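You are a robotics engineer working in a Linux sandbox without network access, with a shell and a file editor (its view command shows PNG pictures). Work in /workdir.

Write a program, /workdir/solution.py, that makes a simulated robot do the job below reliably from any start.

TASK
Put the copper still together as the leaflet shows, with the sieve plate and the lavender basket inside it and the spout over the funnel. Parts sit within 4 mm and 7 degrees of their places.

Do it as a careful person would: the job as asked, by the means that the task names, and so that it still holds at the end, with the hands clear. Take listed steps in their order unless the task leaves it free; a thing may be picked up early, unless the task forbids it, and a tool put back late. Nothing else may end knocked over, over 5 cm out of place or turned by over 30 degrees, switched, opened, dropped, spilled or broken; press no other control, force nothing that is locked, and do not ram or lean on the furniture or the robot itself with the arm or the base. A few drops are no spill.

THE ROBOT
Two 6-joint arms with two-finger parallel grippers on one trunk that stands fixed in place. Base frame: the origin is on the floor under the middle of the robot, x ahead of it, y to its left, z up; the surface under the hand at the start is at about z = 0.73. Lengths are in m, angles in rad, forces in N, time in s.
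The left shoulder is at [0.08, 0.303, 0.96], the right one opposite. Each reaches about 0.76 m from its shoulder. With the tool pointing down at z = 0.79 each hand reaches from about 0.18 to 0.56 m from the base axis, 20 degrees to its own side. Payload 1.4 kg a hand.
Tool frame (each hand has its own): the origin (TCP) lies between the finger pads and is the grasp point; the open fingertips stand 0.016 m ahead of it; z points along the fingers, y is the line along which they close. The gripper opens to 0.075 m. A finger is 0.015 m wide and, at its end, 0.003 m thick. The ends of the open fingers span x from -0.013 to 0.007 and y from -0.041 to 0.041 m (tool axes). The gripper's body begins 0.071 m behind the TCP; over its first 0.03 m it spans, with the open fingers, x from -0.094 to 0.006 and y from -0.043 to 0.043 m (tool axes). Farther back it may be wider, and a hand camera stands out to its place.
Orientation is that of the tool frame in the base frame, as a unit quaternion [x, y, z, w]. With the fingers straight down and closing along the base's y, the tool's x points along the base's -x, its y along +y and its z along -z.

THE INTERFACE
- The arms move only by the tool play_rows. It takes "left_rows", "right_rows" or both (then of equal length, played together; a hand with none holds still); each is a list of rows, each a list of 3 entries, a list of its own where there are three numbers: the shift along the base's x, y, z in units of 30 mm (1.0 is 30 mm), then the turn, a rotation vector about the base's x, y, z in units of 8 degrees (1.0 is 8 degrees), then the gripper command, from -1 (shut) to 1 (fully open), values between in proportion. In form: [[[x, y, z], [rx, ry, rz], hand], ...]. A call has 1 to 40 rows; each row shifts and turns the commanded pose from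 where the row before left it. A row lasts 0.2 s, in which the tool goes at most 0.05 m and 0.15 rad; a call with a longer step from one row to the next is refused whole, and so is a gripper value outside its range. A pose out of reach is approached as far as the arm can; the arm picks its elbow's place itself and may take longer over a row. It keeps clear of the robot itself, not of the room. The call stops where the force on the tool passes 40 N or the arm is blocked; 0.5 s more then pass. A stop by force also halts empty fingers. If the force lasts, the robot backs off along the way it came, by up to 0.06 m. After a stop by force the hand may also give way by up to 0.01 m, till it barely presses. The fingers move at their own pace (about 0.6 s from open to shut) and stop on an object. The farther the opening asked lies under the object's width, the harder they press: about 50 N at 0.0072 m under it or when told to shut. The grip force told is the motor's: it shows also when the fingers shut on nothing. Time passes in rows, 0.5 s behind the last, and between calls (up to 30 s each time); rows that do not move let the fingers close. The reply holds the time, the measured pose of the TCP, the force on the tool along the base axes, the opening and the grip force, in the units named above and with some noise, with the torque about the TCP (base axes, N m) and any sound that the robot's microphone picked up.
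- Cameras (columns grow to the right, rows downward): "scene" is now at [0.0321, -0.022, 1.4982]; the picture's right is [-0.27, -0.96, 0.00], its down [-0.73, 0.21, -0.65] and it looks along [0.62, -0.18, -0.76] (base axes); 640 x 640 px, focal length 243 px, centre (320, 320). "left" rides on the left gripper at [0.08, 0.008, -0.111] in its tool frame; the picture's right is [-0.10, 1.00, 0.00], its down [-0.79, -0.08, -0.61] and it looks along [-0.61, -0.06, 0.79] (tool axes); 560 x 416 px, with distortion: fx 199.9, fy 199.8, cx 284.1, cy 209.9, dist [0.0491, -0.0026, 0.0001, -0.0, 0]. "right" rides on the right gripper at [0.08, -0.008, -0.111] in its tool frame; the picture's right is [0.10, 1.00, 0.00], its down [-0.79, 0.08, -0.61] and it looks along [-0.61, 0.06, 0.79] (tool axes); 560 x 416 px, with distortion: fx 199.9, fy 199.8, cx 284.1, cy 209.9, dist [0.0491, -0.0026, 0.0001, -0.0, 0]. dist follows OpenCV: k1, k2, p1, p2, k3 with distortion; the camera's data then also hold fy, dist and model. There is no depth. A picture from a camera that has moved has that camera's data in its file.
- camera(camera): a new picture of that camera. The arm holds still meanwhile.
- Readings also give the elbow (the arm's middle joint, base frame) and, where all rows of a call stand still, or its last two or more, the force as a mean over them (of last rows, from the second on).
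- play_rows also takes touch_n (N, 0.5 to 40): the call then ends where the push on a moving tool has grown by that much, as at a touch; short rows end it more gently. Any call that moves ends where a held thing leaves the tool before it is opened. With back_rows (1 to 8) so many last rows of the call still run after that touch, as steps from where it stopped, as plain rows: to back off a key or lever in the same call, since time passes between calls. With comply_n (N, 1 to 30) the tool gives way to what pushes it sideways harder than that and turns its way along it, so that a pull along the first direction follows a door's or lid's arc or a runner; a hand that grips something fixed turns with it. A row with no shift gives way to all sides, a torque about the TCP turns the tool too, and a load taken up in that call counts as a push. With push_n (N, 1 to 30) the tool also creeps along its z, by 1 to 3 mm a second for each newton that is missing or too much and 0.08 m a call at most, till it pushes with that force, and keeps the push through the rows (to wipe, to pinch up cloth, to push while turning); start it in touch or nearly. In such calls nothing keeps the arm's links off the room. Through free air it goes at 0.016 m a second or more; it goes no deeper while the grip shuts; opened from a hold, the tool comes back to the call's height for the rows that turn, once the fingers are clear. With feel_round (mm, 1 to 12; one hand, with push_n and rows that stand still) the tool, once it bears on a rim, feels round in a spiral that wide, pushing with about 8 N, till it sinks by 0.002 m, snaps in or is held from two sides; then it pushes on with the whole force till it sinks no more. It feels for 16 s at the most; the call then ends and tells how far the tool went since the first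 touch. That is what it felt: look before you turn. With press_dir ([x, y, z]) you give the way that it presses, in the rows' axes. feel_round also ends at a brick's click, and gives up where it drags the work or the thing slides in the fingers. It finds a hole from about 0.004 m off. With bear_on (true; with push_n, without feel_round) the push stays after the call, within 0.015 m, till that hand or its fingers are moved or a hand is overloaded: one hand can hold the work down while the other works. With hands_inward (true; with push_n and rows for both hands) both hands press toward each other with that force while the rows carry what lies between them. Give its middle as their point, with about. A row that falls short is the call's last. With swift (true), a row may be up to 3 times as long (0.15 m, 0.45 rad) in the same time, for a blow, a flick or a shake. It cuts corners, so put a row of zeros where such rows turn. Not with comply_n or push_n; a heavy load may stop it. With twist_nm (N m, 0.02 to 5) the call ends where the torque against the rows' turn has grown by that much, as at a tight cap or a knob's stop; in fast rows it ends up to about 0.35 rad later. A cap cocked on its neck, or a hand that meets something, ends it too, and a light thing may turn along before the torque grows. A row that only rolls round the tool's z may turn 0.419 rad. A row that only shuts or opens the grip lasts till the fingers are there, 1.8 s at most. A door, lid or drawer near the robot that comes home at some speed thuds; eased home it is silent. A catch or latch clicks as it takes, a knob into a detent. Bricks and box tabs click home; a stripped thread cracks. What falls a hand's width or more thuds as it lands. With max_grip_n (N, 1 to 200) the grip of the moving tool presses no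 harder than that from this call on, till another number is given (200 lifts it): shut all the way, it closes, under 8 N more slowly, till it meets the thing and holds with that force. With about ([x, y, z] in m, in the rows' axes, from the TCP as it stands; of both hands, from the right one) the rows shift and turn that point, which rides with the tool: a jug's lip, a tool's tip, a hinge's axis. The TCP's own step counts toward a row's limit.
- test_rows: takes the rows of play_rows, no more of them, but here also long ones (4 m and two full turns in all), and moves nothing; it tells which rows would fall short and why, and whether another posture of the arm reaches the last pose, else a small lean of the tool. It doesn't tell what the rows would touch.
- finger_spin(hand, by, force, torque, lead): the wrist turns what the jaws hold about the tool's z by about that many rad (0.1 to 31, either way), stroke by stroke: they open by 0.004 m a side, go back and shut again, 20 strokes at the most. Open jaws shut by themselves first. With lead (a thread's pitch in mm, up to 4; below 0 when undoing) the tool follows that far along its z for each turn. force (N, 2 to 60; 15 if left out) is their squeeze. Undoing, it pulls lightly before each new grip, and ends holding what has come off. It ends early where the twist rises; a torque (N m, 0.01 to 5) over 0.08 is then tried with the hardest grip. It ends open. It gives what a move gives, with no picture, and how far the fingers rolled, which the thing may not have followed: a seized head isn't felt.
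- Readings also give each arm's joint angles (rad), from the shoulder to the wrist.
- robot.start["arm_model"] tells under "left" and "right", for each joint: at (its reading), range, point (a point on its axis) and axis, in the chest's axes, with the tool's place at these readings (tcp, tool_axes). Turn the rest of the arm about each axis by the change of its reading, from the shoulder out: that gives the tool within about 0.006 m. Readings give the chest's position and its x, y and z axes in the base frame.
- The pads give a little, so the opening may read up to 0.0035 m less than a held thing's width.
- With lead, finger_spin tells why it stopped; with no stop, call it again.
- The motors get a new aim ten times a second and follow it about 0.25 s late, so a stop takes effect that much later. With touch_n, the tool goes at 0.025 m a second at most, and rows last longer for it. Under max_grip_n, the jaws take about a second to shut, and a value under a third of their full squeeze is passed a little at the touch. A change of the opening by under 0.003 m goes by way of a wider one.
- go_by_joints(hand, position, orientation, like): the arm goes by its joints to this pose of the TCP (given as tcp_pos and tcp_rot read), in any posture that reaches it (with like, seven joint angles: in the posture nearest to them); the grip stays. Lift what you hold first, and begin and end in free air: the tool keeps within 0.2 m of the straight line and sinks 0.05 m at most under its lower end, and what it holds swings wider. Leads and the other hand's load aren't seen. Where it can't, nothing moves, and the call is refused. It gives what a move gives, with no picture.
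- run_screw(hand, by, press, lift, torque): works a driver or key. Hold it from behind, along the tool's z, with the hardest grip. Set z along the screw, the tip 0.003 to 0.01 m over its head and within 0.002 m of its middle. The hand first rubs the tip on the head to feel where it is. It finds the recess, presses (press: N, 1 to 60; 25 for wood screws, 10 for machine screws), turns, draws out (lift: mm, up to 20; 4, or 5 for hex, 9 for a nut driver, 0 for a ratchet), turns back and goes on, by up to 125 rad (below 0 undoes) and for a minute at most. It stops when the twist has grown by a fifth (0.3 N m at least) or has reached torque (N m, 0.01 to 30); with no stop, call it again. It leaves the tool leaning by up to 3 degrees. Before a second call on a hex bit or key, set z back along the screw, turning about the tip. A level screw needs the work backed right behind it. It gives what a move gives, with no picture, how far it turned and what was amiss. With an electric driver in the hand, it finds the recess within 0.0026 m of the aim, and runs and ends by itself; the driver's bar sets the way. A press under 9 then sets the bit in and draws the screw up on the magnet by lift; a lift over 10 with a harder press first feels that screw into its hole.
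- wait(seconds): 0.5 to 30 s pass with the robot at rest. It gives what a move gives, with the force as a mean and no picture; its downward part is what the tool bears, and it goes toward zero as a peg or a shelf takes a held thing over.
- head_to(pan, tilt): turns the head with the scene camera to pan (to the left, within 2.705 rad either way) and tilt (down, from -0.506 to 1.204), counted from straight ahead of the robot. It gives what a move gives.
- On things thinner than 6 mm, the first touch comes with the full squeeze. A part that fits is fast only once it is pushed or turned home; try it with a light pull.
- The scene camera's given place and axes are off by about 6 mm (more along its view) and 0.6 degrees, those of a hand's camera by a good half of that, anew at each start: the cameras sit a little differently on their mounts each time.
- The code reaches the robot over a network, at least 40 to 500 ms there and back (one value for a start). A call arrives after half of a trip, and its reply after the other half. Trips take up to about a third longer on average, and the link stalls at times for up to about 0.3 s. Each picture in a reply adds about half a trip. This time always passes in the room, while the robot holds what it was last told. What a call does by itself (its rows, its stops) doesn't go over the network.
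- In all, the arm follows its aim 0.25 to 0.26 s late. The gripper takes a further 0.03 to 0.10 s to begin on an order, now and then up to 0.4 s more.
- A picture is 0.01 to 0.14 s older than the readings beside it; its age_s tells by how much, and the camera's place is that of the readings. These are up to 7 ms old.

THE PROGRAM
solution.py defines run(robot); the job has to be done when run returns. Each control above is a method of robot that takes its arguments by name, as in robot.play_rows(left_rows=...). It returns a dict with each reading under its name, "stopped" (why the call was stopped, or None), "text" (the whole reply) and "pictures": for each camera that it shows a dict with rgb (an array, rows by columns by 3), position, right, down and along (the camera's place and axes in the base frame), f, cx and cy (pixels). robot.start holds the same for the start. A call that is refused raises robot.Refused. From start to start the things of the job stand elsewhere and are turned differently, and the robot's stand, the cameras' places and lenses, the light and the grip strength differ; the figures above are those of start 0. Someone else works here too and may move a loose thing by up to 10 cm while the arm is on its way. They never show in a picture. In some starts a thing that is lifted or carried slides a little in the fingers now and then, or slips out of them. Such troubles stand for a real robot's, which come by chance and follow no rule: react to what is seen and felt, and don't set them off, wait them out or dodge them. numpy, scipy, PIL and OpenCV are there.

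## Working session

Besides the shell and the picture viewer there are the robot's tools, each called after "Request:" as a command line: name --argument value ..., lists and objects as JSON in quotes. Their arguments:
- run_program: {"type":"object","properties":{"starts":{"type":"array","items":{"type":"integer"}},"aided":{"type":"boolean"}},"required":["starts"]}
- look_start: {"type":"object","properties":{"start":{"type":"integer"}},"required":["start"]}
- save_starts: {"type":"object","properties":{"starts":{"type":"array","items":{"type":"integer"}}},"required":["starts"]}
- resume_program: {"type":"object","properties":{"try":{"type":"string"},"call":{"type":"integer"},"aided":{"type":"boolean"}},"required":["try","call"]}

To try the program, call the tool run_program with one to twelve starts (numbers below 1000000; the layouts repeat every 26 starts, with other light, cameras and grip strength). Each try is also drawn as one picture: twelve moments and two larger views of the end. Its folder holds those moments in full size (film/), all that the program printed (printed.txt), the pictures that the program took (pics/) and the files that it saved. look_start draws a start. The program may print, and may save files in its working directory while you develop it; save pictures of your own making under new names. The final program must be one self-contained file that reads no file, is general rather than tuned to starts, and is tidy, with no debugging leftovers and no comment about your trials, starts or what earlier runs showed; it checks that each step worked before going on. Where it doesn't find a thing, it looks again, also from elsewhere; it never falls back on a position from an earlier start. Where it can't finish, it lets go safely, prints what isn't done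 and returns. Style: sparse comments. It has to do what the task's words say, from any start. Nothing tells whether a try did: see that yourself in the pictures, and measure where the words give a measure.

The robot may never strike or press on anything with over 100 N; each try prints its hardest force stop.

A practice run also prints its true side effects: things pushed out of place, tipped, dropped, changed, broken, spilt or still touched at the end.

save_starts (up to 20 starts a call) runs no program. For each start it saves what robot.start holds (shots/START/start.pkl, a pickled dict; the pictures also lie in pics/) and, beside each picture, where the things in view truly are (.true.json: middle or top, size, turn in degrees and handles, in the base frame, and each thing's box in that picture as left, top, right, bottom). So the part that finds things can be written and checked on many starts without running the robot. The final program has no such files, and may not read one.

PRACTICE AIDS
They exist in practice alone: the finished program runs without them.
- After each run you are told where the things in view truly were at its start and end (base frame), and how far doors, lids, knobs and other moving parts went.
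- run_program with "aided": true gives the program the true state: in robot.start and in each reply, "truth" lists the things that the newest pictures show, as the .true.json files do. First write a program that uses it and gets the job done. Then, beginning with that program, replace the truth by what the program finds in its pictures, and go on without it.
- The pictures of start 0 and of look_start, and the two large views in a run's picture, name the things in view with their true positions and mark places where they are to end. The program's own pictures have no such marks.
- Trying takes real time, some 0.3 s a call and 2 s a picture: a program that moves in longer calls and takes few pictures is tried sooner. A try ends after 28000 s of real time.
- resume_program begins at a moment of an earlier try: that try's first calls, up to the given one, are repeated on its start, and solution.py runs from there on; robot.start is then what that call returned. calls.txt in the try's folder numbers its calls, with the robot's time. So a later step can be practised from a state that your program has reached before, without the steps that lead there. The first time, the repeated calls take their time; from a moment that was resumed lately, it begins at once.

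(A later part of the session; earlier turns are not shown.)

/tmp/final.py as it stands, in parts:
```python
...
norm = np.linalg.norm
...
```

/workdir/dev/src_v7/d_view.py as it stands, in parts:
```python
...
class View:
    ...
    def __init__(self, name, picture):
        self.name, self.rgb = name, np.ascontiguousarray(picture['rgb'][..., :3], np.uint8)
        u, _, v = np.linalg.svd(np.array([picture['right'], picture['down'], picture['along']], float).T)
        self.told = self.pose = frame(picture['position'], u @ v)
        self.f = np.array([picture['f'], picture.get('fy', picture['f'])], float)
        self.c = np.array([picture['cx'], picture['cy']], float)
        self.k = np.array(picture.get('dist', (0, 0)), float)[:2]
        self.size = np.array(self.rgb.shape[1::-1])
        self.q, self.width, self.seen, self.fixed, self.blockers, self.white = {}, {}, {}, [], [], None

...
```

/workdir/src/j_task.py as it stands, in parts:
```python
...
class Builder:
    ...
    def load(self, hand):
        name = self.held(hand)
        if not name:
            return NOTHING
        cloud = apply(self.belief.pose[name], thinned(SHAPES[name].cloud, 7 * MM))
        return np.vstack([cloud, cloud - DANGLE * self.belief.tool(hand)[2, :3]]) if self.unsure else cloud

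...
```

Request:
run_program --starts '[52,53,54,55,56,57,58,59]' --aided false

```text
start 52: the program ran to its end; ended at 1142 s after 639 calls; force stops 0; side effects: none; picture: runs/028_start52/film.png
truly, at the start (base frame, m): still base middle [0.547, -0.224, 0.741], turned -90.0 degrees; spirit burner middle [0.412, -0.117, 0.746], turned -32.0 degrees; stove ring middle [0.446, 0.219, 0.754], turned -94.0 degrees; copper boiler middle [0.575, 0.1, 0.773], turned -95.0 degrees; sieve plate middle [0.398, -0.047, 0.751], turned 150.0 degrees; copper column middle [0.469, 0.005, 0.764], turned -95.0 degrees; lavender basket middle [0.371, -0.203, 0.749], turned -61.0 degrees; onion helmet middle [0.566, -0.004, 0.766], turned -95.0 degrees; square pillar middle [0.37, -0.443, 0.773], turned -87.0 degrees; blue receiving flask middle [0.343, -0.655, 0.754], turned -135.0 degrees; porcelain funnel middle [0.654, -0.379, 0.745], turned 126.0 degrees; cooling bucket middle [0.518, -0.496, 0.781], turned -166.0 degrees; cooling coil middle [0.465, -0.638, 0.769], turned 104.0 degrees; swan neck middle [0.591, -0.499, 0.782], turned -87.0 degrees; thermometer middle [0.348, -0.301, 0.745], turned -158.0 degrees; cooler board middle [0.479, -0.506, 0.766], turned -87.0 degrees
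truly, at the end (base frame, m): still base middle [0.547, -0.224, 0.741], turned -90.0 degrees; spirit burner middle [0.547, -0.139, 0.762], turned -158.0 degrees; stove ring middle [0.548, -0.139, 0.77], turned -132.0 degrees; copper boiler middle [0.549, -0.139, 0.823], turned -116.0 degrees; sieve plate middle [0.55, -0.138, 0.855], turned -125.0 degrees; copper column middle [0.548, -0.139, 0.876], turned -110.0 degrees; lavender basket middle [0.549, -0.138, 0.893], turned -105.0 degrees; onion helmet middle [0.549, -0.139, 0.922], turned -92.0 degrees; square pillar middle [0.548, -0.259, 0.773], turned -89.0 degrees; blue receiving flask middle [0.549, -0.321, 0.764], turned -89.0 degrees; porcelain funnel middle [0.55, -0.32, 0.791], turned 156.0 degrees; cooling bucket middle [0.549, -0.277, 0.837], turned -89.0 degrees; cooling coil middle [0.549, -0.259, 0.855], turned 163.0 degrees; swan neck middle [0.55, -0.198, 0.93], turned -90.0 degrees; thermometer middle [0.55, -0.138, 0.977], turned 173.0 degrees; cooler board middle [0.479, -0.506, 0.766], turned -87.0 degrees
Setback: the right arm was stopped: stopped in row 8 (right hand): the held thing left the tool; the commanded pose is now the measured one
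Setback: the stove slipped out of the fingers
The still is assembled.

start 53: the program ran to its end; ended at 1316 s after 477 calls; force stops 0; side effects: none; picture: runs/028_start53/film.png
truly, at the start (base frame, m): still base middle [0.498, -0.313, 0.741], turned -91.0 degrees; spirit burner middle [0.45, 0.12, 0.746], turned 97.0 degrees; stove ring middle [0.53, 0.113, 0.754], turned 12.0 degrees; copper boiler middle [0.596, 0.015, 0.773], turned -90.0 degrees; sieve plate middle [0.417, 0.042, 0.755], turned 102.0 degrees; copper column middle [0.499, -0.089, 0.764], turned -90.0 degrees; lavender basket middle [0.381, 0.113, 0.749], turned 75.0 degrees; onion helmet middle [0.329, -0.218, 0.758], turned 23.0 degrees; square pillar middle [0.374, -0.556, 0.773], turned -92.0 degrees; blue receiving flask middle [0.487, -0.597, 0.77], turned -144.0 degrees; porcelain funnel middle [0.373, -0.616, 0.749], turned -92.0 degrees; cooling bucket middle [0.474, -0.706, 0.781], turned -69.0 degrees; cooling coil middle [0.378, -0.341, 0.769], turned 124.0 degrees; swan neck middle [0.589, -0.632, 0.782], turned -92.0 degrees; thermometer middle [0.382, -0.48, 0.745], turned 15.0 degrees; cooler board middle [0.477, -0.629, 0.766], turned -92.0 degrees
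truly, at the end (base frame, m): still base middle [0.498, -0.313, 0.741], turned -91.0 degrees; stove ring middle [0.53, 0.113, 0.754], turned 12.0 degrees; copper boiler middle [0.596, 0.015, 0.773], turned -90.0 degrees; sieve plate middle [0.425, 0.033, 0.755], turned 106.0 degrees; copper column middle [0.499, -0.089, 0.764], turned -90.0 degrees; lavender basket middle [0.381, 0.113, 0.749], turned 75.0 degrees; onion helmet middle [0.329, -0.218, 0.758], turned 23.0 degrees; square pillar middle [0.497, -0.348, 0.773], turned -91.0 degrees; blue receiving flask middle [0.496, -0.409, 0.764], turned -107.0 degrees; porcelain funnel middle [0.372, -0.616, 0.749], turned -92.0 degrees; cooling bucket middle [0.474, -0.706, 0.781], turned -69.0 degrees; cooling coil middle [0.378, -0.341, 0.769], turned 124.0 degrees; swan neck middle [0.589, -0.632, 0.782], turned -92.0 degrees; thermometer middle [0.382, -0.48, 0.745], turned 15.0 degrees
Setback: the burner slipped out of the fingers
Setback: not found: burner
Setback: not found: burner
Setback: not found: burner
Setback: not found: burner
Setback: not found: burner
Setback: not found: burner
Setback: not found: burner
Setback: not found: burner
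Setback: not found: burner
Setback: not found: burner
Setback: not found: burner
Setback: not found: burner
Setback: not found: burner
Not done, these are not in place: burner, funnel, stove, bucket, boiler, coil, sieve, column, basket, helmet, swan, thermometer

start 54: the program ran to its end; ended at 1001 s after 590 calls; force stops 0; side effects: none; picture: runs/028_start54/film.png
truly, at the start (base frame, m): still base middle [0.462, -0.161, 0.741], turned -89.0 degrees; spirit burner middle [0.355, 0.092, 0.758], turned -150.0 degrees; stove ring middle [0.352, 0.264, 0.754], turned 59.0 degrees; copper boiler middle [0.539, 0.29, 0.765], turned 81.0 degrees; sieve plate middle [0.298, 0.036, 0.755], turned 27.0 degrees; copper column middle [0.602, -0.031, 0.756], turned 115.0 degrees; lavender basket middle [0.36, -0.175, 0.749], turned 139.0 degrees; onion helmet middle [0.489, 0.062, 0.766], turned -95.0 degrees; square pillar middle [0.33, -0.39, 0.773], turned -90.0 degrees; blue receiving flask middle [0.323, -0.273, 0.754], turned 104.0 degrees; porcelain funnel middle [0.595, -0.512, 0.745], turned 21.0 degrees; cooling bucket middle [0.404, -0.506, 0.781], turned 93.0 degrees; cooling coil middle [0.592, -0.334, 0.775], turned -87.0 degrees; swan neck middle [0.547, -0.46, 0.782], turned -90.0 degrees; thermometer middle [0.29, -0.352, 0.745], turned -3.0 degrees; cooler board middle [0.435, -0.46, 0.766], turned -90.0 degrees
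truly, at the end (base frame, m): still base middle [0.462, -0.161, 0.741], turned -89.0 degrees; spirit burner middle [0.461, -0.076, 0.762], turned -157.0 degrees; stove ring middle [0.461, -0.077, 0.77], turned 0.0 degrees; copper boiler middle [0.462, -0.077, 0.823], turned 37.0 degrees; copper column middle [0.463, -0.076, 0.876], turned 100.0 degrees; onion helmet middle [0.462, -0.075, 0.922], turned -110.0 degrees; square pillar middle [0.463, -0.196, 0.773], turned -89.0 degrees; blue receiving flask middle [0.464, -0.258, 0.764], turned 112.0 degrees; porcelain funnel middle [0.466, -0.258, 0.791], turned 59.0 degrees; cooling bucket middle [0.464, -0.214, 0.837], turned -89.0 degrees; cooling coil middle [0.464, -0.195, 0.855], turned -118.0 degrees; swan neck middle [0.464, -0.134, 0.93], turned -89.0 degrees; thermometer middle [0.463, -0.074, 0.977], turned 88.0 degrees; cooler board middle [0.435, -0.46, 0.766], turned -90.0 degrees; boiler board middle [0.401, 0.121, 0.736], turned -95.0 degrees
The still is assembled.

start 55: the program ran to its end; ended at 1659 s after 777 calls; force stops 0; side effects: none; picture: runs/028_start55/film.png
truly, at the start (base frame, m): still base middle [0.455, -0.068, 0.741], turned -5.0 degrees; spirit burner middle [0.611, 0.26, 0.745], turned -83.0 degrees; stove ring middle [0.308, 0.45, 0.754], turned -176.0 degrees; copper boiler middle [0.639, 0.45, 0.765], turned -94.0 degrees; sieve plate middle [0.346, 0.069, 0.743], turned 0.0 degrees; copper column middle [0.274, 0.12, 0.756], turned 60.0 degrees; lavender basket middle [0.6, 0.05, 0.749], turned -150.0 degrees; onion helmet middle [0.556, 0.122, 0.758], turned -171.0 degrees; square pillar middle [0.33, -0.19, 0.773], turned -90.0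 degrees; blue receiving flask middle [0.627, -0.27, 0.747], turned -94.0 degrees; porcelain funnel middle [0.33, -0.25, 0.749], turned -90.0 degrees; cooling bucket middle [0.449, -0.305, 0.781], turned -112.0 degrees; cooling coil middle [0.304, -0.394, 0.775], turned 9.0 degrees; swan neck middle [0.547, -0.26, 0.782], turned -90.0 degrees; thermometer middle [0.37, -0.413, 0.745], turned 150.0 degrees; cooler board middle [0.435, -0.26, 0.766], turned -90.0 degrees
truly, at the end (base frame, m): still base middle [0.455, -0.068, 0.741], turned -5.0 degrees; spirit burner middle [0.37, -0.06, 0.762], turned 171.0 degrees; stove ring middle [0.37, -0.062, 0.77], turned 87.0 degrees; copper boiler middle [0.371, -0.061, 0.823], turned -163.0 degrees; copper column middle [0.37, -0.06, 0.876], turned 40.0 degrees; onion helmet middle [0.371, -0.061, 0.922], turned 153.0 degrees; square pillar middle [0.49, -0.071, 0.773], turned -95.0 degrees; blue receiving flask middle [0.552, -0.076, 0.764], turned 138.0 degrees; porcelain funnel middle [0.552, -0.075, 0.791], turned -111.0 degrees; cooling bucket middle [0.508, -0.072, 0.837], turned -5.0 degrees; cooling coil middle [0.491, -0.07, 0.855], turned 121.0 degrees; swan neck middle [0.43, -0.065, 0.93], turned -4.0 degrees; thermometer middle [0.37, -0.06, 0.977], turned -163.0 degrees; boiler board middle [0.435, 0.31, 0.736], turned -90.0 degrees; cooler board middle [0.435, -0.26, 0.766], turned -90.0 degrees
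Setback: the burner slipped out of the fingers
The still is assembled.

start 56: the program ran to its end; ended at 1229 s after 695 calls; force stops 0; side effects: none; picture: runs/028_start56/film.png
truly, at the start (base frame, m): still base middle [0.474, -0.093, 0.741], turned -26.0 degrees; spirit burner middle [0.346, 0.217, 0.758], turned 6.0 degrees; stove ring middle [0.516, 0.304, 0.754], turned 50.0 degrees; copper boiler middle [0.621, 0.29, 0.768], turned 36.0 degrees; sieve plate middle [0.352, 0.307, 0.743], turned -147.0 degrees; copper column middle [0.48, 0.108, 0.764], turned -90.0 degrees; lavender basket middle [0.465, 0.196, 0.761], turned 75.0 degrees; onion helmet middle [0.577, 0.108, 0.766], turned -90.0 degrees; square pillar middle [0.381, -0.338, 0.773], turned -92.0 degrees; blue receiving flask middle [0.356, -0.56, 0.754], turned -163.0 degrees; porcelain funnel middle [0.581, -0.258, 0.745], turned -158.0 degrees; cooling bucket middle [0.455, -0.472, 0.781], turned -126.0 degrees; cooling coil middle [0.445, -0.263, 0.769], turned 0.0 degrees; swan neck middle [0.595, -0.417, 0.782], turned -92.0 degrees; thermometer middle [0.334, -0.245, 0.745], turned -117.0 degrees; cooler board middle [0.483, -0.413, 0.766], turned -92.0 degrees
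truly, at the end (base frame, m): still base middle [0.475, -0.093, 0.741], turned -26.0 degrees; spirit burner middle [0.398, -0.057, 0.762], turned 78.0 degrees; stove ring middle [0.398, -0.056, 0.77], turned 2.0 degrees; copper boiler middle [0.399, -0.057, 0.823], turned -20.0 degrees; copper column middle [0.398, -0.057, 0.876], turned -110.0 degrees; onion helmet middle [0.399, -0.057, 0.922], turned -123.0 degrees; square pillar middle [0.507, -0.108, 0.773], turned -26.0 degrees; blue receiving flask middle [0.563, -0.135, 0.764], turned -99.0 degrees; porcelain funnel middle [0.564, -0.134, 0.791], turned -154.0 degrees; cooling bucket middle [0.523, -0.116, 0.837], turned -26.0 degrees; cooling coil middle [0.508, -0.107, 0.855], turned 25.0 degrees; swan neck middle [0.453, -0.081, 0.93], turned -25.0 degrees; thermometer middle [0.399, -0.055, 0.977], turned -99.0 degrees; cooler board middle [0.483, -0.413, 0.766], turned -92.0 degrees; boiler board middle [0.485, 0.16, 0.736], turned -90.0 degrees
The still is assembled.

start 57: the program ran to its end; ended at 1102 s after 628 calls; force stops 0; side effects: none; picture: runs/028_start57/film.png
truly, at the start (base frame, m): still base middle [0.515, -0.225, 0.741], turned -90.0 degrees; spirit burner middle [0.474, 0.001, 0.756], turned -108.0 degrees; stove ring middle [0.355, 0.203, 0.754], turned -116.0 degrees; copper boiler middle [0.564, 0.104, 0.773], turned -91.0 degrees; sieve plate middle [0.489, 0.134, 0.755], turned -170.0 degrees; copper column middle [0.662, 0.208, 0.756], turned -131.0 degrees; lavender basket middle [0.612, -0.025, 0.761], turned -156.0 degrees; onion helmet middle [0.447, 0.221, 0.758], turned 82.0 degrees; square pillar middle [0.376, -0.44, 0.773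], turned -90.0 degrees; blue receiving flask middle [0.472, -0.646, 0.754], turned 140.0 degrees; porcelain funnel middle [0.658, -0.215, 0.745], turned 31.0 degrees; cooling bucket middle [0.375, -0.242, 0.765], turned 172.0 degrees; cooling coil middle [0.446, -0.454, 0.785], turned -111.0 degrees; swan neck middle [0.594, -0.509, 0.782], turned -90.0 degrees; thermometer middle [0.367, -0.319, 0.745], turned -38.0 degrees; cooler board middle [0.482, -0.51, 0.766], turned -90.0 degrees
truly, at the end (base frame, m): still base middle [0.515, -0.225, 0.741], turned -90.0 degrees; stove ring middle [0.516, -0.141, 0.77], turned 176.0 degrees; copper boiler middle [0.517, -0.141, 0.823], turned -114.0 degrees; copper column middle [0.517, -0.141, 0.876], turned -161.0 degrees; lavender basket middle [0.518, -0.14, 0.893], turned -126.0 degrees; onion helmet middle [0.518, -0.14, 0.922], turned 43.0 degrees; square pillar middle [0.515, -0.26, 0.773], turned -90.0 degrees; blue receiving flask middle [0.516, -0.321, 0.764], turned -168.0 degrees; porcelain funnel middle [0.518, -0.321, 0.791], turned 45.0 degrees; cooling bucket middle [0.516, -0.278, 0.837], turned -90.0 degrees; cooling coil middle [0.516, -0.261, 0.855], turned -73.0 degrees; swan neck middle [0.517, -0.2, 0.93], turned -91.0 degrees; thermometer middle [0.519, -0.14, 0.977], turned 15.0 degrees; cooler board middle [0.482, -0.51, 0.766], turned -90.0 degrees; boiler board middle [0.471, 0.053, 0.736], turned -91.0 degrees
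Setback: the right arm was stopped: stopped in row 9 (right hand): the held thing left the tool; the commanded pose is now the measured one
Setback: the stove slipped out of the fingers
The still is assembled.

start 58: the program ran to its end; ended at 951 s after 572 calls; force stops 0; side effects: none; picture: runs/028_start58/film.png
truly, at the start (base frame, m): still base middle [0.415, -0.125, 0.741], turned -90.0 degrees; spirit burner middle [0.391, 0.127, 0.758], turned 166.0 degrees; stove ring middle [0.308, 0.165, 0.766], turned 167.0 degrees; copper boiler middle [0.587, 0.258, 0.765], turned -67.0 degrees; sieve plate middle [0.314, 0.003, 0.743], turned 119.0 degrees; copper column middle [0.528, -0.026, 0.756], turned 10.0 degrees; lavender basket middle [0.334, 0.287, 0.749], turned -166.0 degrees; onion helmet middle [0.477, 0.108, 0.766], turned -90.0 degrees; square pillar middle [0.28, -0.34, 0.773], turned -90.0 degrees; blue receiving flask middle [0.391, -0.335, 0.77], turned -78.0 degrees; porcelain funnel middle [0.558, -0.488, 0.745], turned 22.0 degrees; cooling bucket middle [0.376, -0.547, 0.767], turned -159.0 degrees; cooling coil middle [0.296, -0.222, 0.769], turned -41.0 degrees; swan neck middle [0.497, -0.41, 0.782], turned -90.0 degrees; thermometer middle [0.23, -0.358, 0.745], turned -56.0 degrees; boiler board middle [0.385, 0.16, 0.736], turned -90.0 degrees
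truly, at the end (base frame, m): still base middle [0.415, -0.125, 0.741], turned -90.0 degrees; spirit burner middle [0.416, -0.041, 0.762], turned -97.0 degrees; stove ring middle [0.415, -0.041, 0.77], turned 153.0 degrees; copper boiler middle [0.416, -0.041, 0.823], turned -112.0 degrees; copper column middle [0.417, -0.041, 0.876], turned -44.0 degrees; onion helmet middle [0.416, -0.041, 0.922], turned -111.0 degrees; square pillar middle [0.415, -0.16, 0.773], turned -90.0 degrees; blue receiving flask middle [0.415, -0.222, 0.764], turned -108.0 degrees; porcelain funnel middle [0.415, -0.222, 0.791], turned 54.0 degrees; cooling bucket middle [0.416, -0.178, 0.837], turned -91.0 degrees; cooling coil middle [0.415, -0.161, 0.855], turned -31.0 degrees; swan neck middle [0.415, -0.1, 0.93], turned -90.0 degrees; thermometer middle [0.415, -0.04, 0.977], turned -139.0 degrees; cooler board middle [0.385, -0.41, 0.766], turned -90.0 degrees; boiler board middle [0.385, 0.16, 0.736], turned -90.0 degrees
The still is assembled.

start 59: the program ran to its end; ended at 1959 s after 845 calls; force stops 0; side effects: none; picture: runs/028_start59/film.png
truly, at the start (base frame, m): still base middle [0.532, -0.161, 0.741], turned -84.0 degrees; spirit burner middle [0.469, 0.234, 0.758], turned 89.0 degrees; stove ring middle [0.394, 0.292, 0.76], turned 83.0 degrees; copper boiler middle [0.575, 0.197, 0.773], turned -96.0 degrees; sieve plate middle [0.341, -0.012, 0.743], turned -131.0 degrees; copper column middle [0.603, 0.333, 0.756], turned 17.0 degrees; lavender basket middle [0.382, 0.203, 0.761], turned 111.0 degrees; onion helmet middle [0.564, 0.094, 0.766], turned -96.0 degrees; square pillar middle [0.37, -0.37, 0.773], turned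 -89.0 degrees; blue receiving flask middle [0.357, -0.232, 0.754], turned 94.0 degrees; porcelain funnel middle [0.418, -0.225, 0.745], turned -61.0 degrees; cooling bucket middle [0.446, -0.553, 0.768], turned 120.0 degrees; cooling coil middle [0.335, -0.567, 0.769], turned -3.0 degrees; swan neck middle [0.589, -0.435, 0.782], turned -89.0 degrees; thermometer middle [0.645, -0.265, 0.745], turned 179.0 degrees; cooler board middle [0.477, -0.438, 0.766], turned -89.0 degrees
truly, at the end (base frame, m): still base middle [0.532, -0.161, 0.741], turned -84.0 degrees; stove ring middle [0.523, -0.077, 0.77], turned -29.0 degrees; copper boiler middle [0.524, -0.077, 0.823], turned -116.0 degrees; copper column middle [0.525, -0.077, 0.876], turned 95.0 degrees; onion helmet middle [0.524, -0.078, 0.922], turned -114.0 degrees; square pillar middle [0.536, -0.196, 0.773], turned -84.0 degrees; blue receiving flask middle [0.544, -0.258, 0.764], turned 85.0 degrees; porcelain funnel middle [0.544, -0.259, 0.791], turned -70.0 degrees; cooling bucket middle [0.538, -0.214, 0.837], turned -84.0 degrees; cooling coil middle [0.537, -0.195, 0.855], turned 56.0 degrees; swan neck middle [0.53, -0.136, 0.93], turned -84.0 degrees; thermometer middle [0.524, -0.076, 0.977], turned -176.0 degrees; cooler board middle [0.477, -0.437, 0.766], turned -89.0 degrees; boiler board middle [0.478, 0.155, 0.736], turned -96.0 degrees
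Setback: the right arm was stopped: stopped in row 7 (right hand): the held thing left the tool; the commanded pose is now the measured one
Setback: the column slipped out of the fingers
Setback: not found: column
Setback: not found: sieve, column
Setback: not found: sieve, column
Setback: not found: sieve
Setback: no clear way for the right arm
Setback: no clear way for the right arm
The still is assembled.
```

View /workdir/runs/028_start53/film.png

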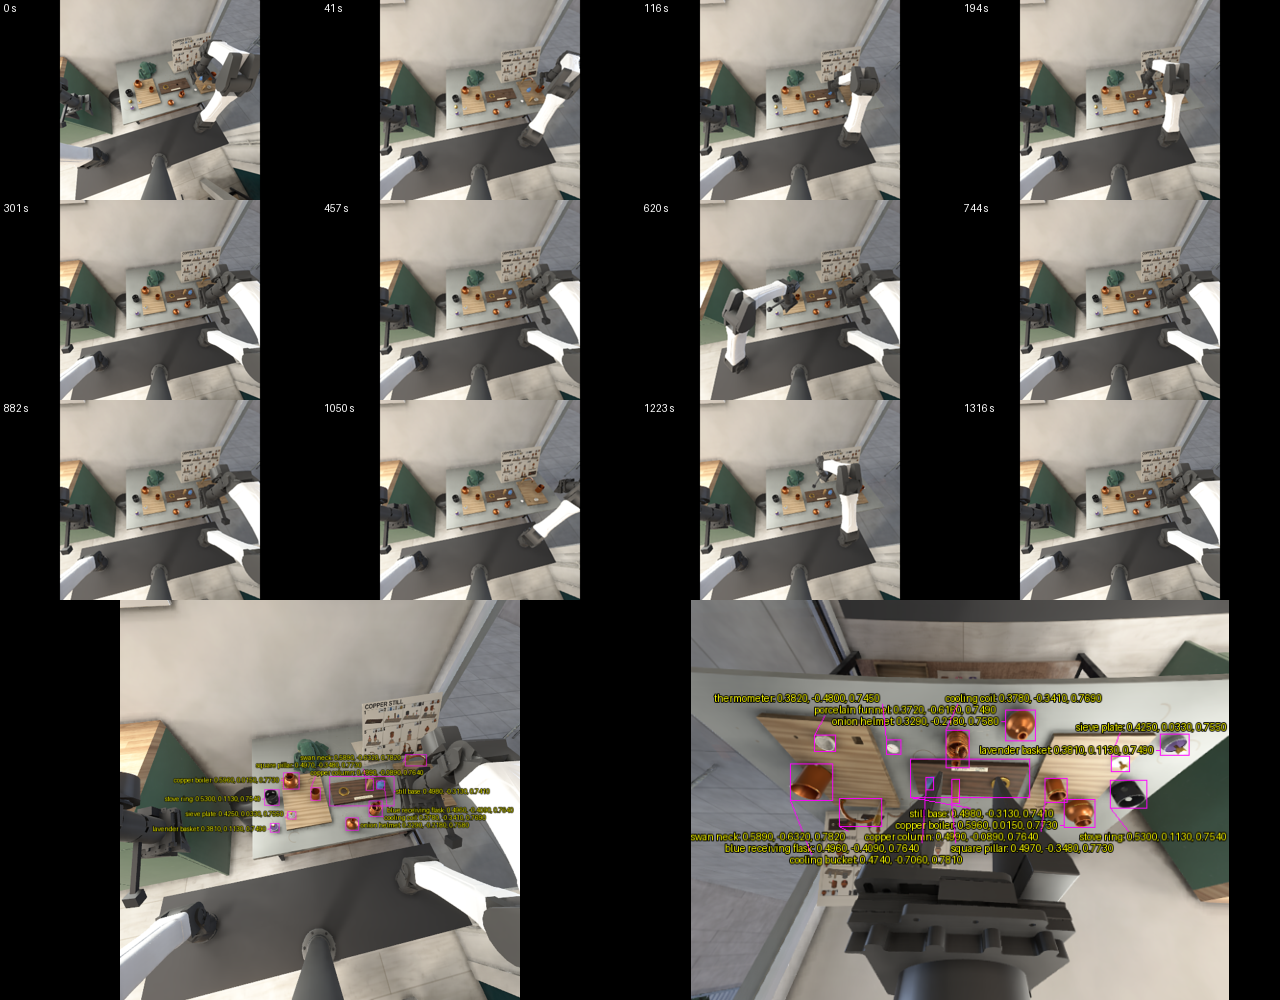

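```bash
cd /workdir/runs/028_start53; ls; ls pics | wc -l; ls film; head -120 calls.txt | cut -c1-200
```

```text
calls.txt
film
film.png
pics
printed.txt
solution.py
406
00_0s.png
01_41s.png
02_116s.png
03_194s.png
04_301s.png
05_457s.png
06_620s.png
07_744s.png
08_882s.png
09_1050s.png
10_1223s.png
11_1316s.png
1 2.5 s play_rows
2 5.1 s play_rows
3 6.4 s head_to
4 6.5 s camera
5 13.7 s play_rows
6 13.8 s camera
7 16.2 s play_rows
8 16.3 s camera
9 18.7 s play_rows
10 18.9 s camera
11 21.4 s play_rows
12 21.6 s camera
13 24.0 s play_rows
14 24.1 s camera
15 28.1 s play_rows
16 31.0 s play_rows
17 31.1 s camera
18 33.5 s play_rows
19 33.6 s camera
20 36.0 s play_rows
21 36.2 s camera
22 38.9 s play_rows
23 39.1 s camera
24 41.5 s play_rows
25 41.6 s camera
26 45.4 s play_rows
27 45.6 s camera
28 79.7 s play_rows
29 79.9 s camera
30 82.3 s play_rows
31 82.4 s camera
32 84.8 s play_rows
33 86.3 s play_rows
34 87.8 s play_rows
35 89.3 s play_rows
36 89.4 s camera
37 91.2 s play_rows
38 92.7 s play_rows
39 95.8 s play_rows
40 97.5 s play_rows
41 97.7 s camera
42 101.1 s play_rows
43 101.2 s camera
44 103.0 s play_rows
45 103.2 s camera
46 104.9 s play_rows
47 106.3 s play_rows
48 107.8 s play_rows
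49 109.3 s play_rows
50 109.5 s camera
51 111.2 s play_rows
52 112.6 s play_rows
53 114.1 s play_rows
54 115.6 s play_rows
55 115.8 s camera
56 117.2 s play_rows
57 119.1 s play_rows
58 121.5 s play_rows
59 121.6 s camera
60 126.6 s play_rows
61 126.8 s camera
62 129.8 s play_rows
63 130.0 s camera
64 136.0 s play_rows
65 136.2 s camera
66 140.4 s play_rows
67 140.6 s camera
68 143.9 s play_rows
69 144.1 s camera
70 146.6 s play_rows
71 148.1 s play_rows
72 149.5 s play_rows
73 151.0 s play_rows
74 151.2 s camera
75 152.9 s play_rows
76 154.2 s play_rows
77 156.6 s play_rows
78 158.6 s play_rows
79 158.7 s camera
80 163.2 s play_rows
81 163.4 s camera
82 165.2 s play_rows
83 165.4 s camera
84 167.1 s play_rows
85 168.6 s play_rows
86 170.0 s play_rows
87 170.2 s camera
88 171.9 s play_rows
89 173.4 s play_rows
90 174.8 s play_rows
91 176.3 s play_rows
92 177.6 s play_rows
93 178.9 s play_rows
94 180.1 s play_rows
95 181.6 s play_rows
96 182.9 s play_rows
97 184.6 s play_rows
98 186.0 s play_rows
99 187.5 s play_rows
100 187.7 s camera
101 189.2 s play_rows
102 191.1 s play_rows
103 193.8 s play_rows
104 194.0 s camera
105 199.3 s play_rows
106 199.4 s camera
107 207.6 s play_rows
108 211.9 s play_rows
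109 212.1 s camera
110 215.6 s play_rows
111 215.8 s camera
112 217.8 s play_rows
113 219.2 s play_rows
114 220.7 s play_rows
115 222.2 s play_rows
116 222.3 s camera
117 224.1 s play_rows
118 225.5 s play_rows
119 228.2 s play_rows
120 230.2 s play_rows
```

```bash
cd /workdir/runs/028_start53; sed -n 120,165p calls.txt | tr '\n' ';'; echo; ls pics | grep png | sed -n 40,75p | tr '\n' ' '
```

```text
120 230.2 s play_rows;121 230.3 s camera;122 233.5 s play_rows;123 234.8 s play_rows;124 238.4 s play_rows;125 238.6 s camera;126 244.8 s play_rows;127 245.0 s camera;128 249.7 s play_rows;129 249.9 s camera;130 256.8 s play_rows;131 260.7 s play_rows;132 260.9 s camera;133 264.7 s play_rows;134 264.8 s camera;135 270.8 s play_rows;136 270.9 s camera;137 274.9 s play_rows;138 275.0 s camera;139 279.1 s play_rows;140 279.2 s camera;141 282.7 s play_rows;142 282.9 s camera;143 286.6 s play_rows;144 286.8 s camera;145 291.5 s play_rows;146 295.8 s play_rows;147 295.9 s camera;148 300.6 s play_rows;149 300.8 s camera;150 313.3 s play_rows;151 313.5 s camera;152 319.2 s play_rows;153 319.3 s camera;154 328.1 s play_rows;155 328.2 s camera;156 331.2 s play_rows;157 331.4 s camera;158 336.8 s play_rows;159 337.0 s camera;160 341.2 s play_rows;161 341.4 s camera;162 344.0 s play_rows;163 344.2 s camera;164 351.6 s play_rows;165 351.8 s camera;
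140_left.png 145_left.png 150_left.png 152_left.png 155_left.png 158_right.png 161_right.png 163_right.png 165_right.png 168_right.png 170_right.png 172_right.png 176_left.png 178_scene.png 180_left.png 183_left.png 185_left.png 187_left.png 190_left.png 192_left.png 194_left.png 196_left.png 199_left.png 201_left.png 204_right.png 207_right.png 209_right.png 211_right.png 213_right.png 215_right.png 219_left.png 221_scene.png 223_right.png 226_right.png 228_right.png 231_left.png 
```

```bash
cd /workdir/runs/028_start53; python - <<'E'
import glob,cv2,numpy as np,re
fs=sorted(glob.glob('pics/*.png'))
fs=[f for f in fs if 106<=int(f[5:8])<=136]
print(fs)
ims=[]
for f in fs[:12]:
    im=cv2.imread(f); im=cv2.resize(im,(560,416)); cv2.putText(im,f[5:],(5,20),0,0.7,(0,255,255),2); ims.append(im)
while len(ims)%3: ims.append(0*ims[0])
cv2.imwrite('/workdir/pics/a.png',np.vstack([np.hstack(ims[i:i+3]) for i in range(0,len(ims),3)]))
E
```

```text
['pics/106_right.png', 'pics/121_right.png', 'pics/126_right.png', 'pics/128_right.png', 'pics/132_left.png', 'pics/134_left.png']
```

View /workdir/pics/a.png

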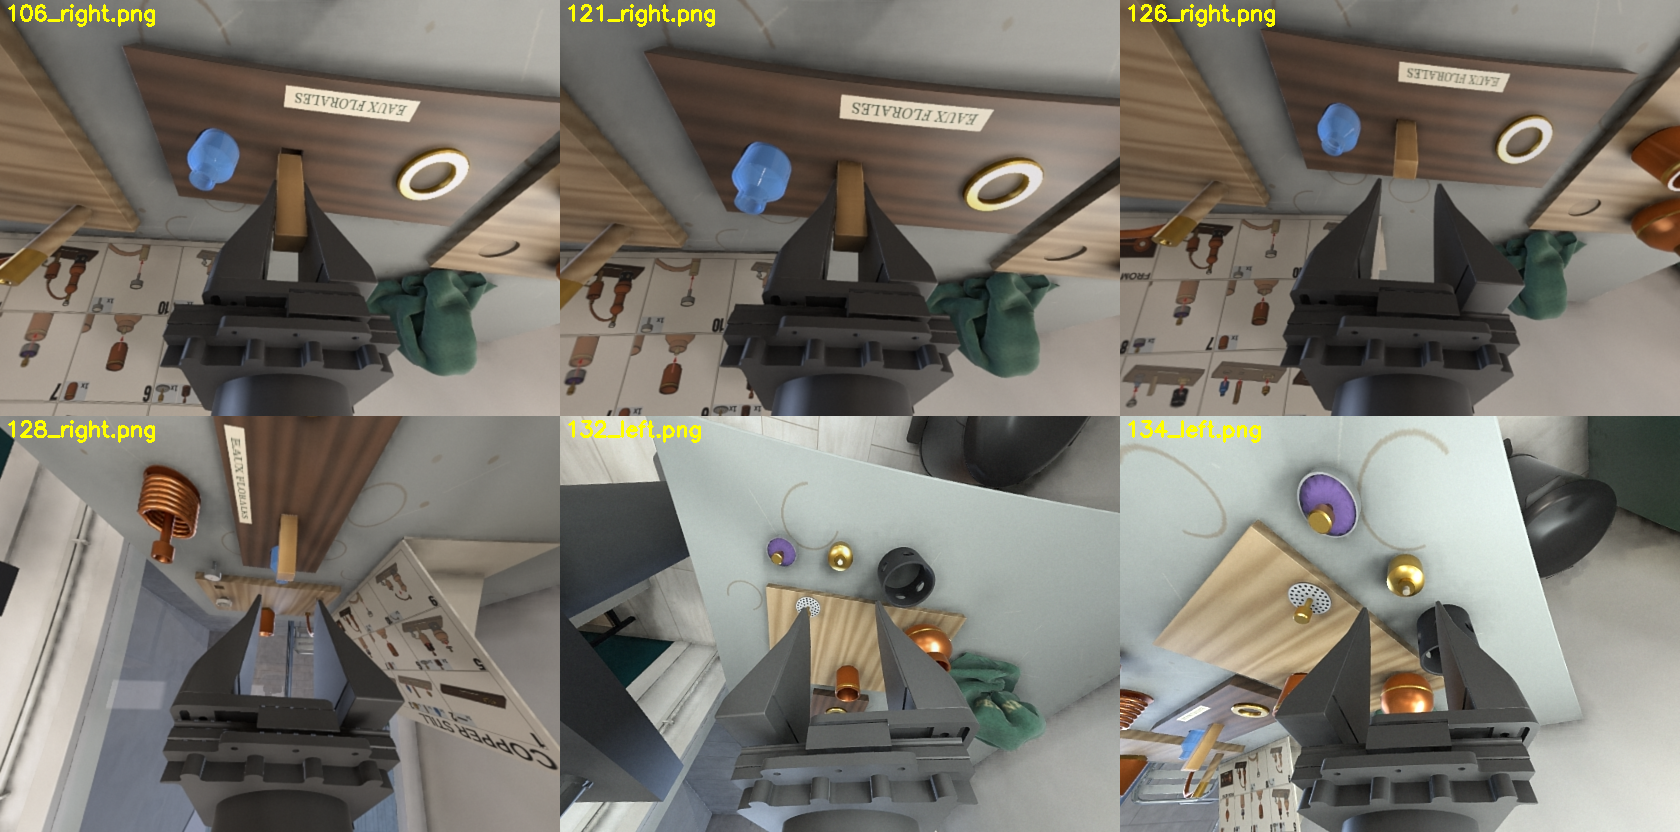

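```bash
cd /workdir/runs/028_start53; cat > /workdir/dev/sheet.py <<'E'
import glob,cv2,numpy as np,sys
run,a,b=sys.argv[1],int(sys.argv[2]),int(sys.argv[3])
fs=sorted(glob.glob(f'/workdir/runs/{run}/pics/*.png'),key=lambda f:int(f.split('/')[-1].split('_')[0]))
fs=[f for f in fs if a<=int(f.split('/')[-1].split('_')[0])<=b]
if len(sys.argv)>4: fs=[f for f in fs if sys.argv[4] in f.split('/')[-1]]
print([f.split('/')[-1] for f in fs])
ims=[]
for f in fs[:12]:
    im=cv2.imread(f)
    if 'scene' in f: im=im[110:526,40:600].copy()
    cv2.putText(im,f.split('/')[-1],(5,20),0,0.7,(0,255,255),2); ims.append(im)
while len(ims)%3: ims.append(0*ims[0])
cv2.imwrite('/workdir/pics/a.png',np.vstack([np.hstack(ims[i:i+3]) for i in range(0,len(ims),3)]))
E
python /workdir/dev/sheet.py 028_start53 140 178
```

```text
['140_left.png', '145_left.png', '150_left.png', '152_left.png', '155_left.png', '158_right.png', '161_right.png', '163_right.png', '165_right.png', '168_right.png', '170_right.png', '172_right.png', '176_left.png', '178_scene.png']
```

View /workdir/pics/a.png

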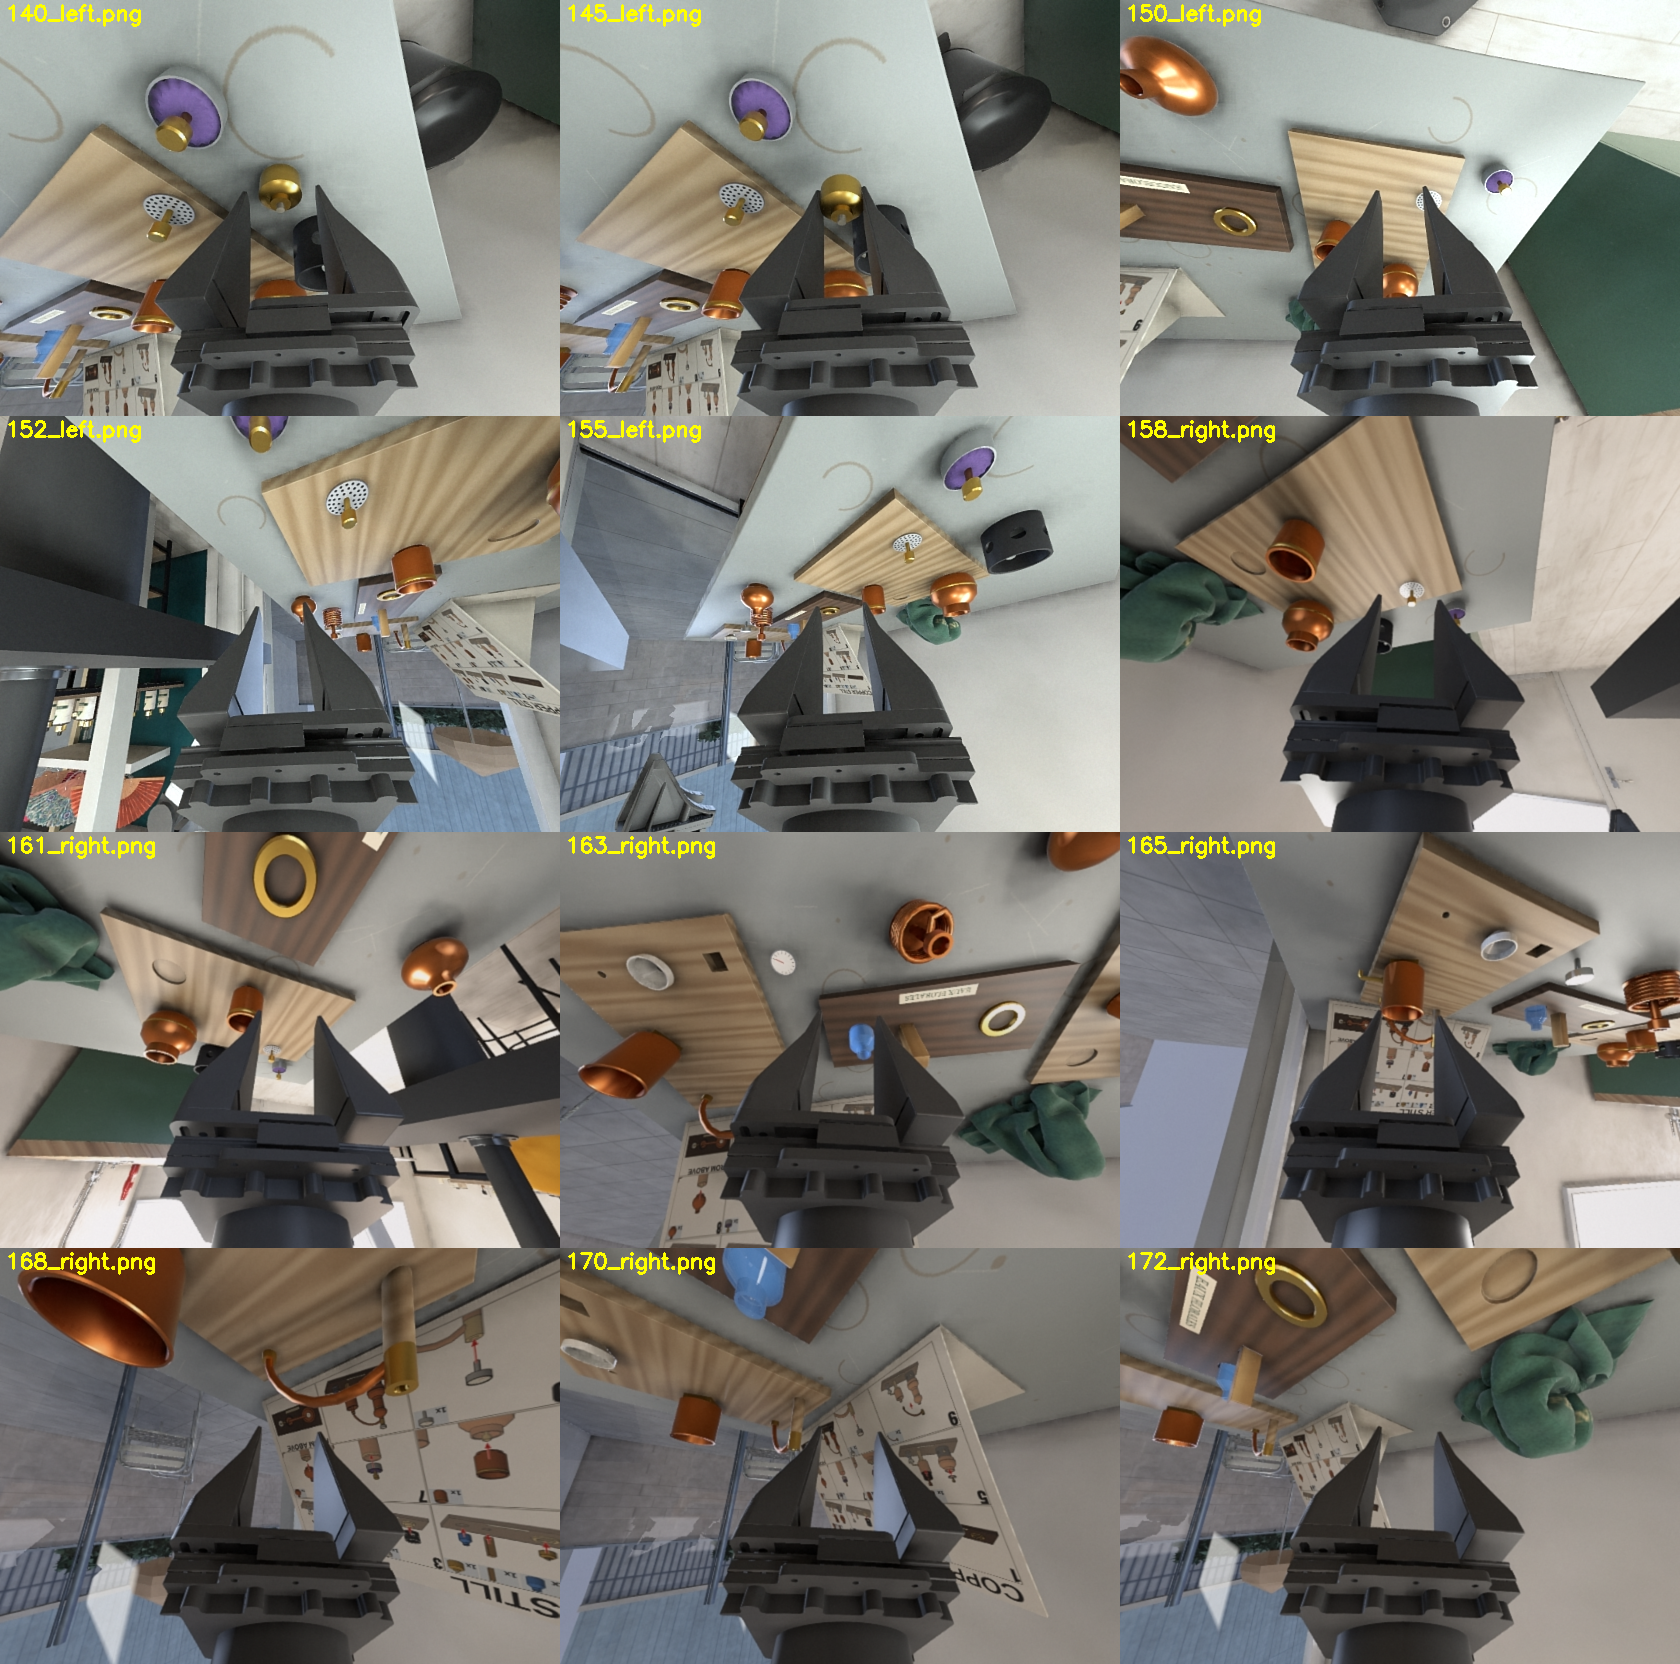

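```bash
cd /workdir/runs/028_start53; python - <<'E'
import glob,cv2,numpy as np,json
fs=sorted(glob.glob('pics/*.png'),key=lambda f:int(f.split('/')[-1].split('_')[0]))
out=[]
for f in fs:
    n=int(f.split('/')[-1].split('_')[0])
    if n<130: continue
    j=json.load(open(f[:-4]+'.json'))
    if not out and n==132: print(j)
    R=np.array([j['right'],j['down'],j['along']]); p=R@(np.array([.53,.113,.754])-np.array(j['position']))
    if p[2]<0.03: continue
    u=p[:2]/p[2]*j['f']+(j['cx'],j['cy'])
    im=cv2.imread(f); r=int(0.07/p[2]*j['f'])
    if u[0]<10 or u[1]<10 or u[0]>im.shape[1]-10 or u[1]>im.shape[0]-10: continue
    d=np.array(j['position'])-np.array([.53,.113,.754]); el=np.degrees(np.arcsin(d[2]/np.linalg.norm(d)))
    if el<40: continue
    c=cv2.getRectSubPix(im,(2*r,2*r),tuple(map(float,u))); c=cv2.resize(c,(260,260),interpolation=cv2.INTER_CUBIC)
    cv2.putText(c,f[5:-4]+f' {el:.0f}',(5,20),0,0.6,(0,255,255),2); out.append(c)
print(len(out)); out=out[:24]
while len(out)%6: out.append(0*out[0])
cv2.imwrite('/workdir/pics/a.png',np.vstack([np.hstack(out[i:i+6]) for i in range(0,len(out),6)]))
E
```

```text
{'position': [0.4384, 0.2028, 0.9926], 'right': [0.9874, 0.1585, 0.0071], 'down': [0.1176, -0.7611, 0.6379], 'along': [0.1065, -0.6291, -0.77], 'f': 199.9, 'cx': 284.1, 'cy': 209.9, 'fy': 199.8, 'dist': [0.0491, -0.0026, 0.0001, -0.0, 0], 'model': 'radial', 'age_s': 0.11}
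41
```

View /workdir/pics/a.png

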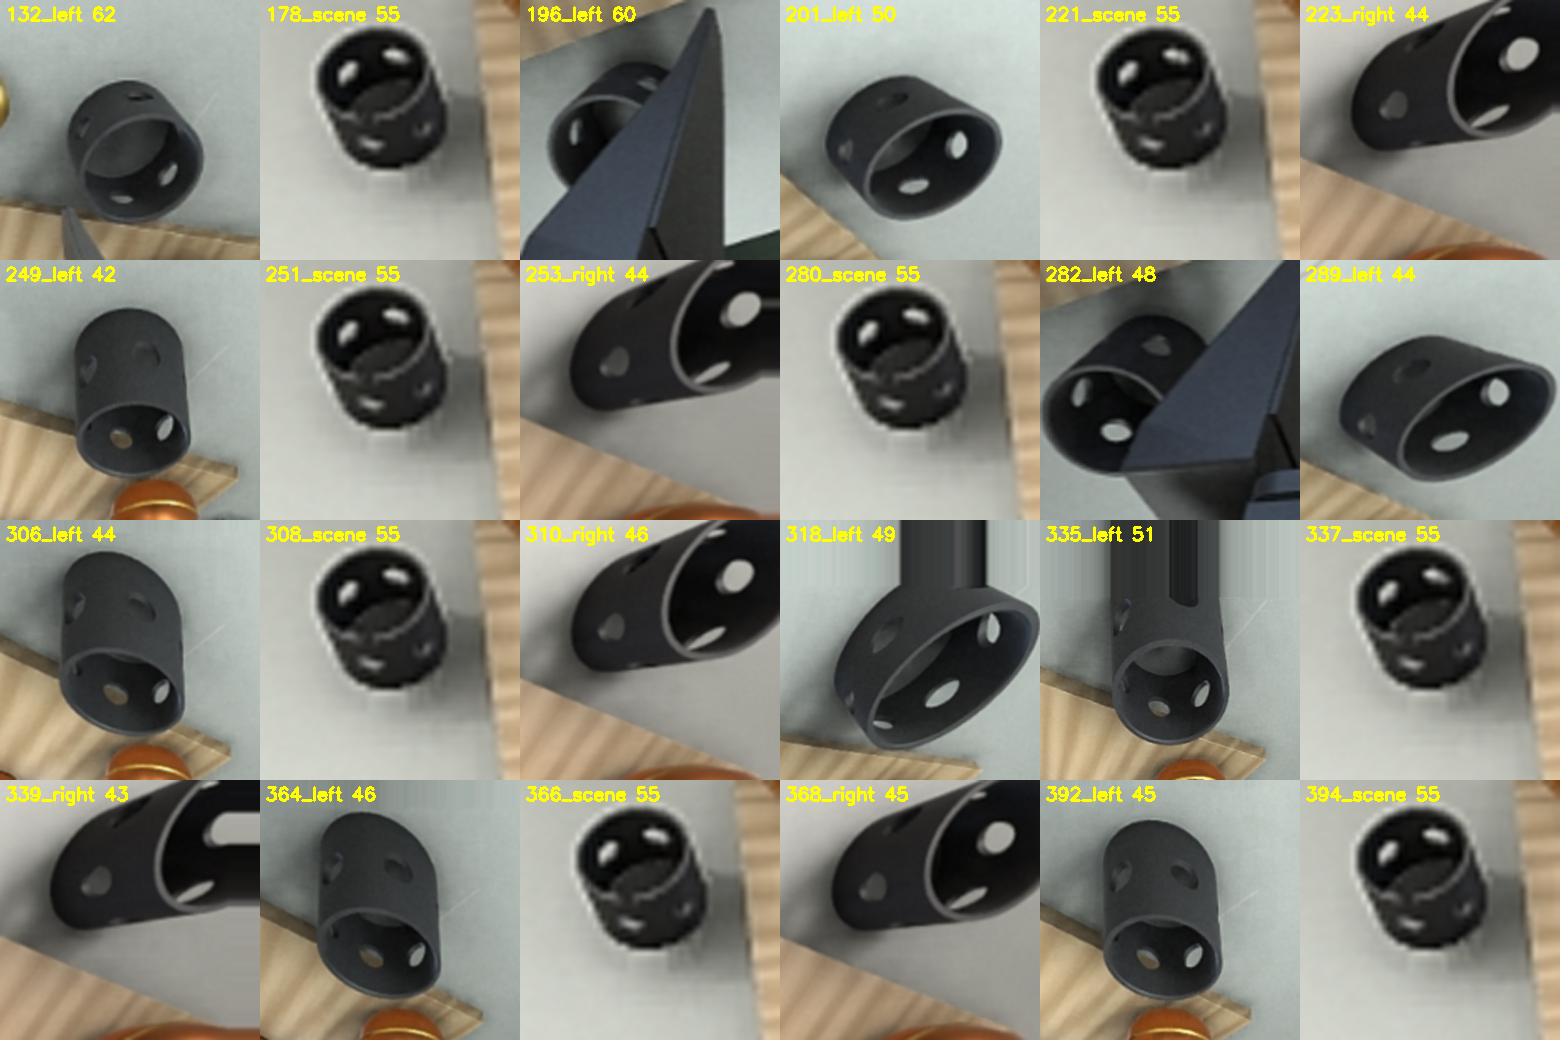

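```bash
cd /workdir/runs/028_start53; ls pics/*scene.png | head -5; python - <<'E'
import cv2,numpy as np
a=cv2.imread('film/03_194s.png'); b=cv2.imread('film/04_301s.png'); print(a.shape)
s=lambda im: cv2.resize(im[150:560,60:470],None,fx=2,fy=2,interpolation=cv2.INTER_CUBIC)
cv2.imwrite('/workdir/pics/a.png',np.hstack([s(a),s(b)]))
E
```

```text
pics/000_scene.png
pics/005_scene.png
pics/034_scene.png
pics/178_scene.png
pics/221_scene.png
(400, 640, 3)
```

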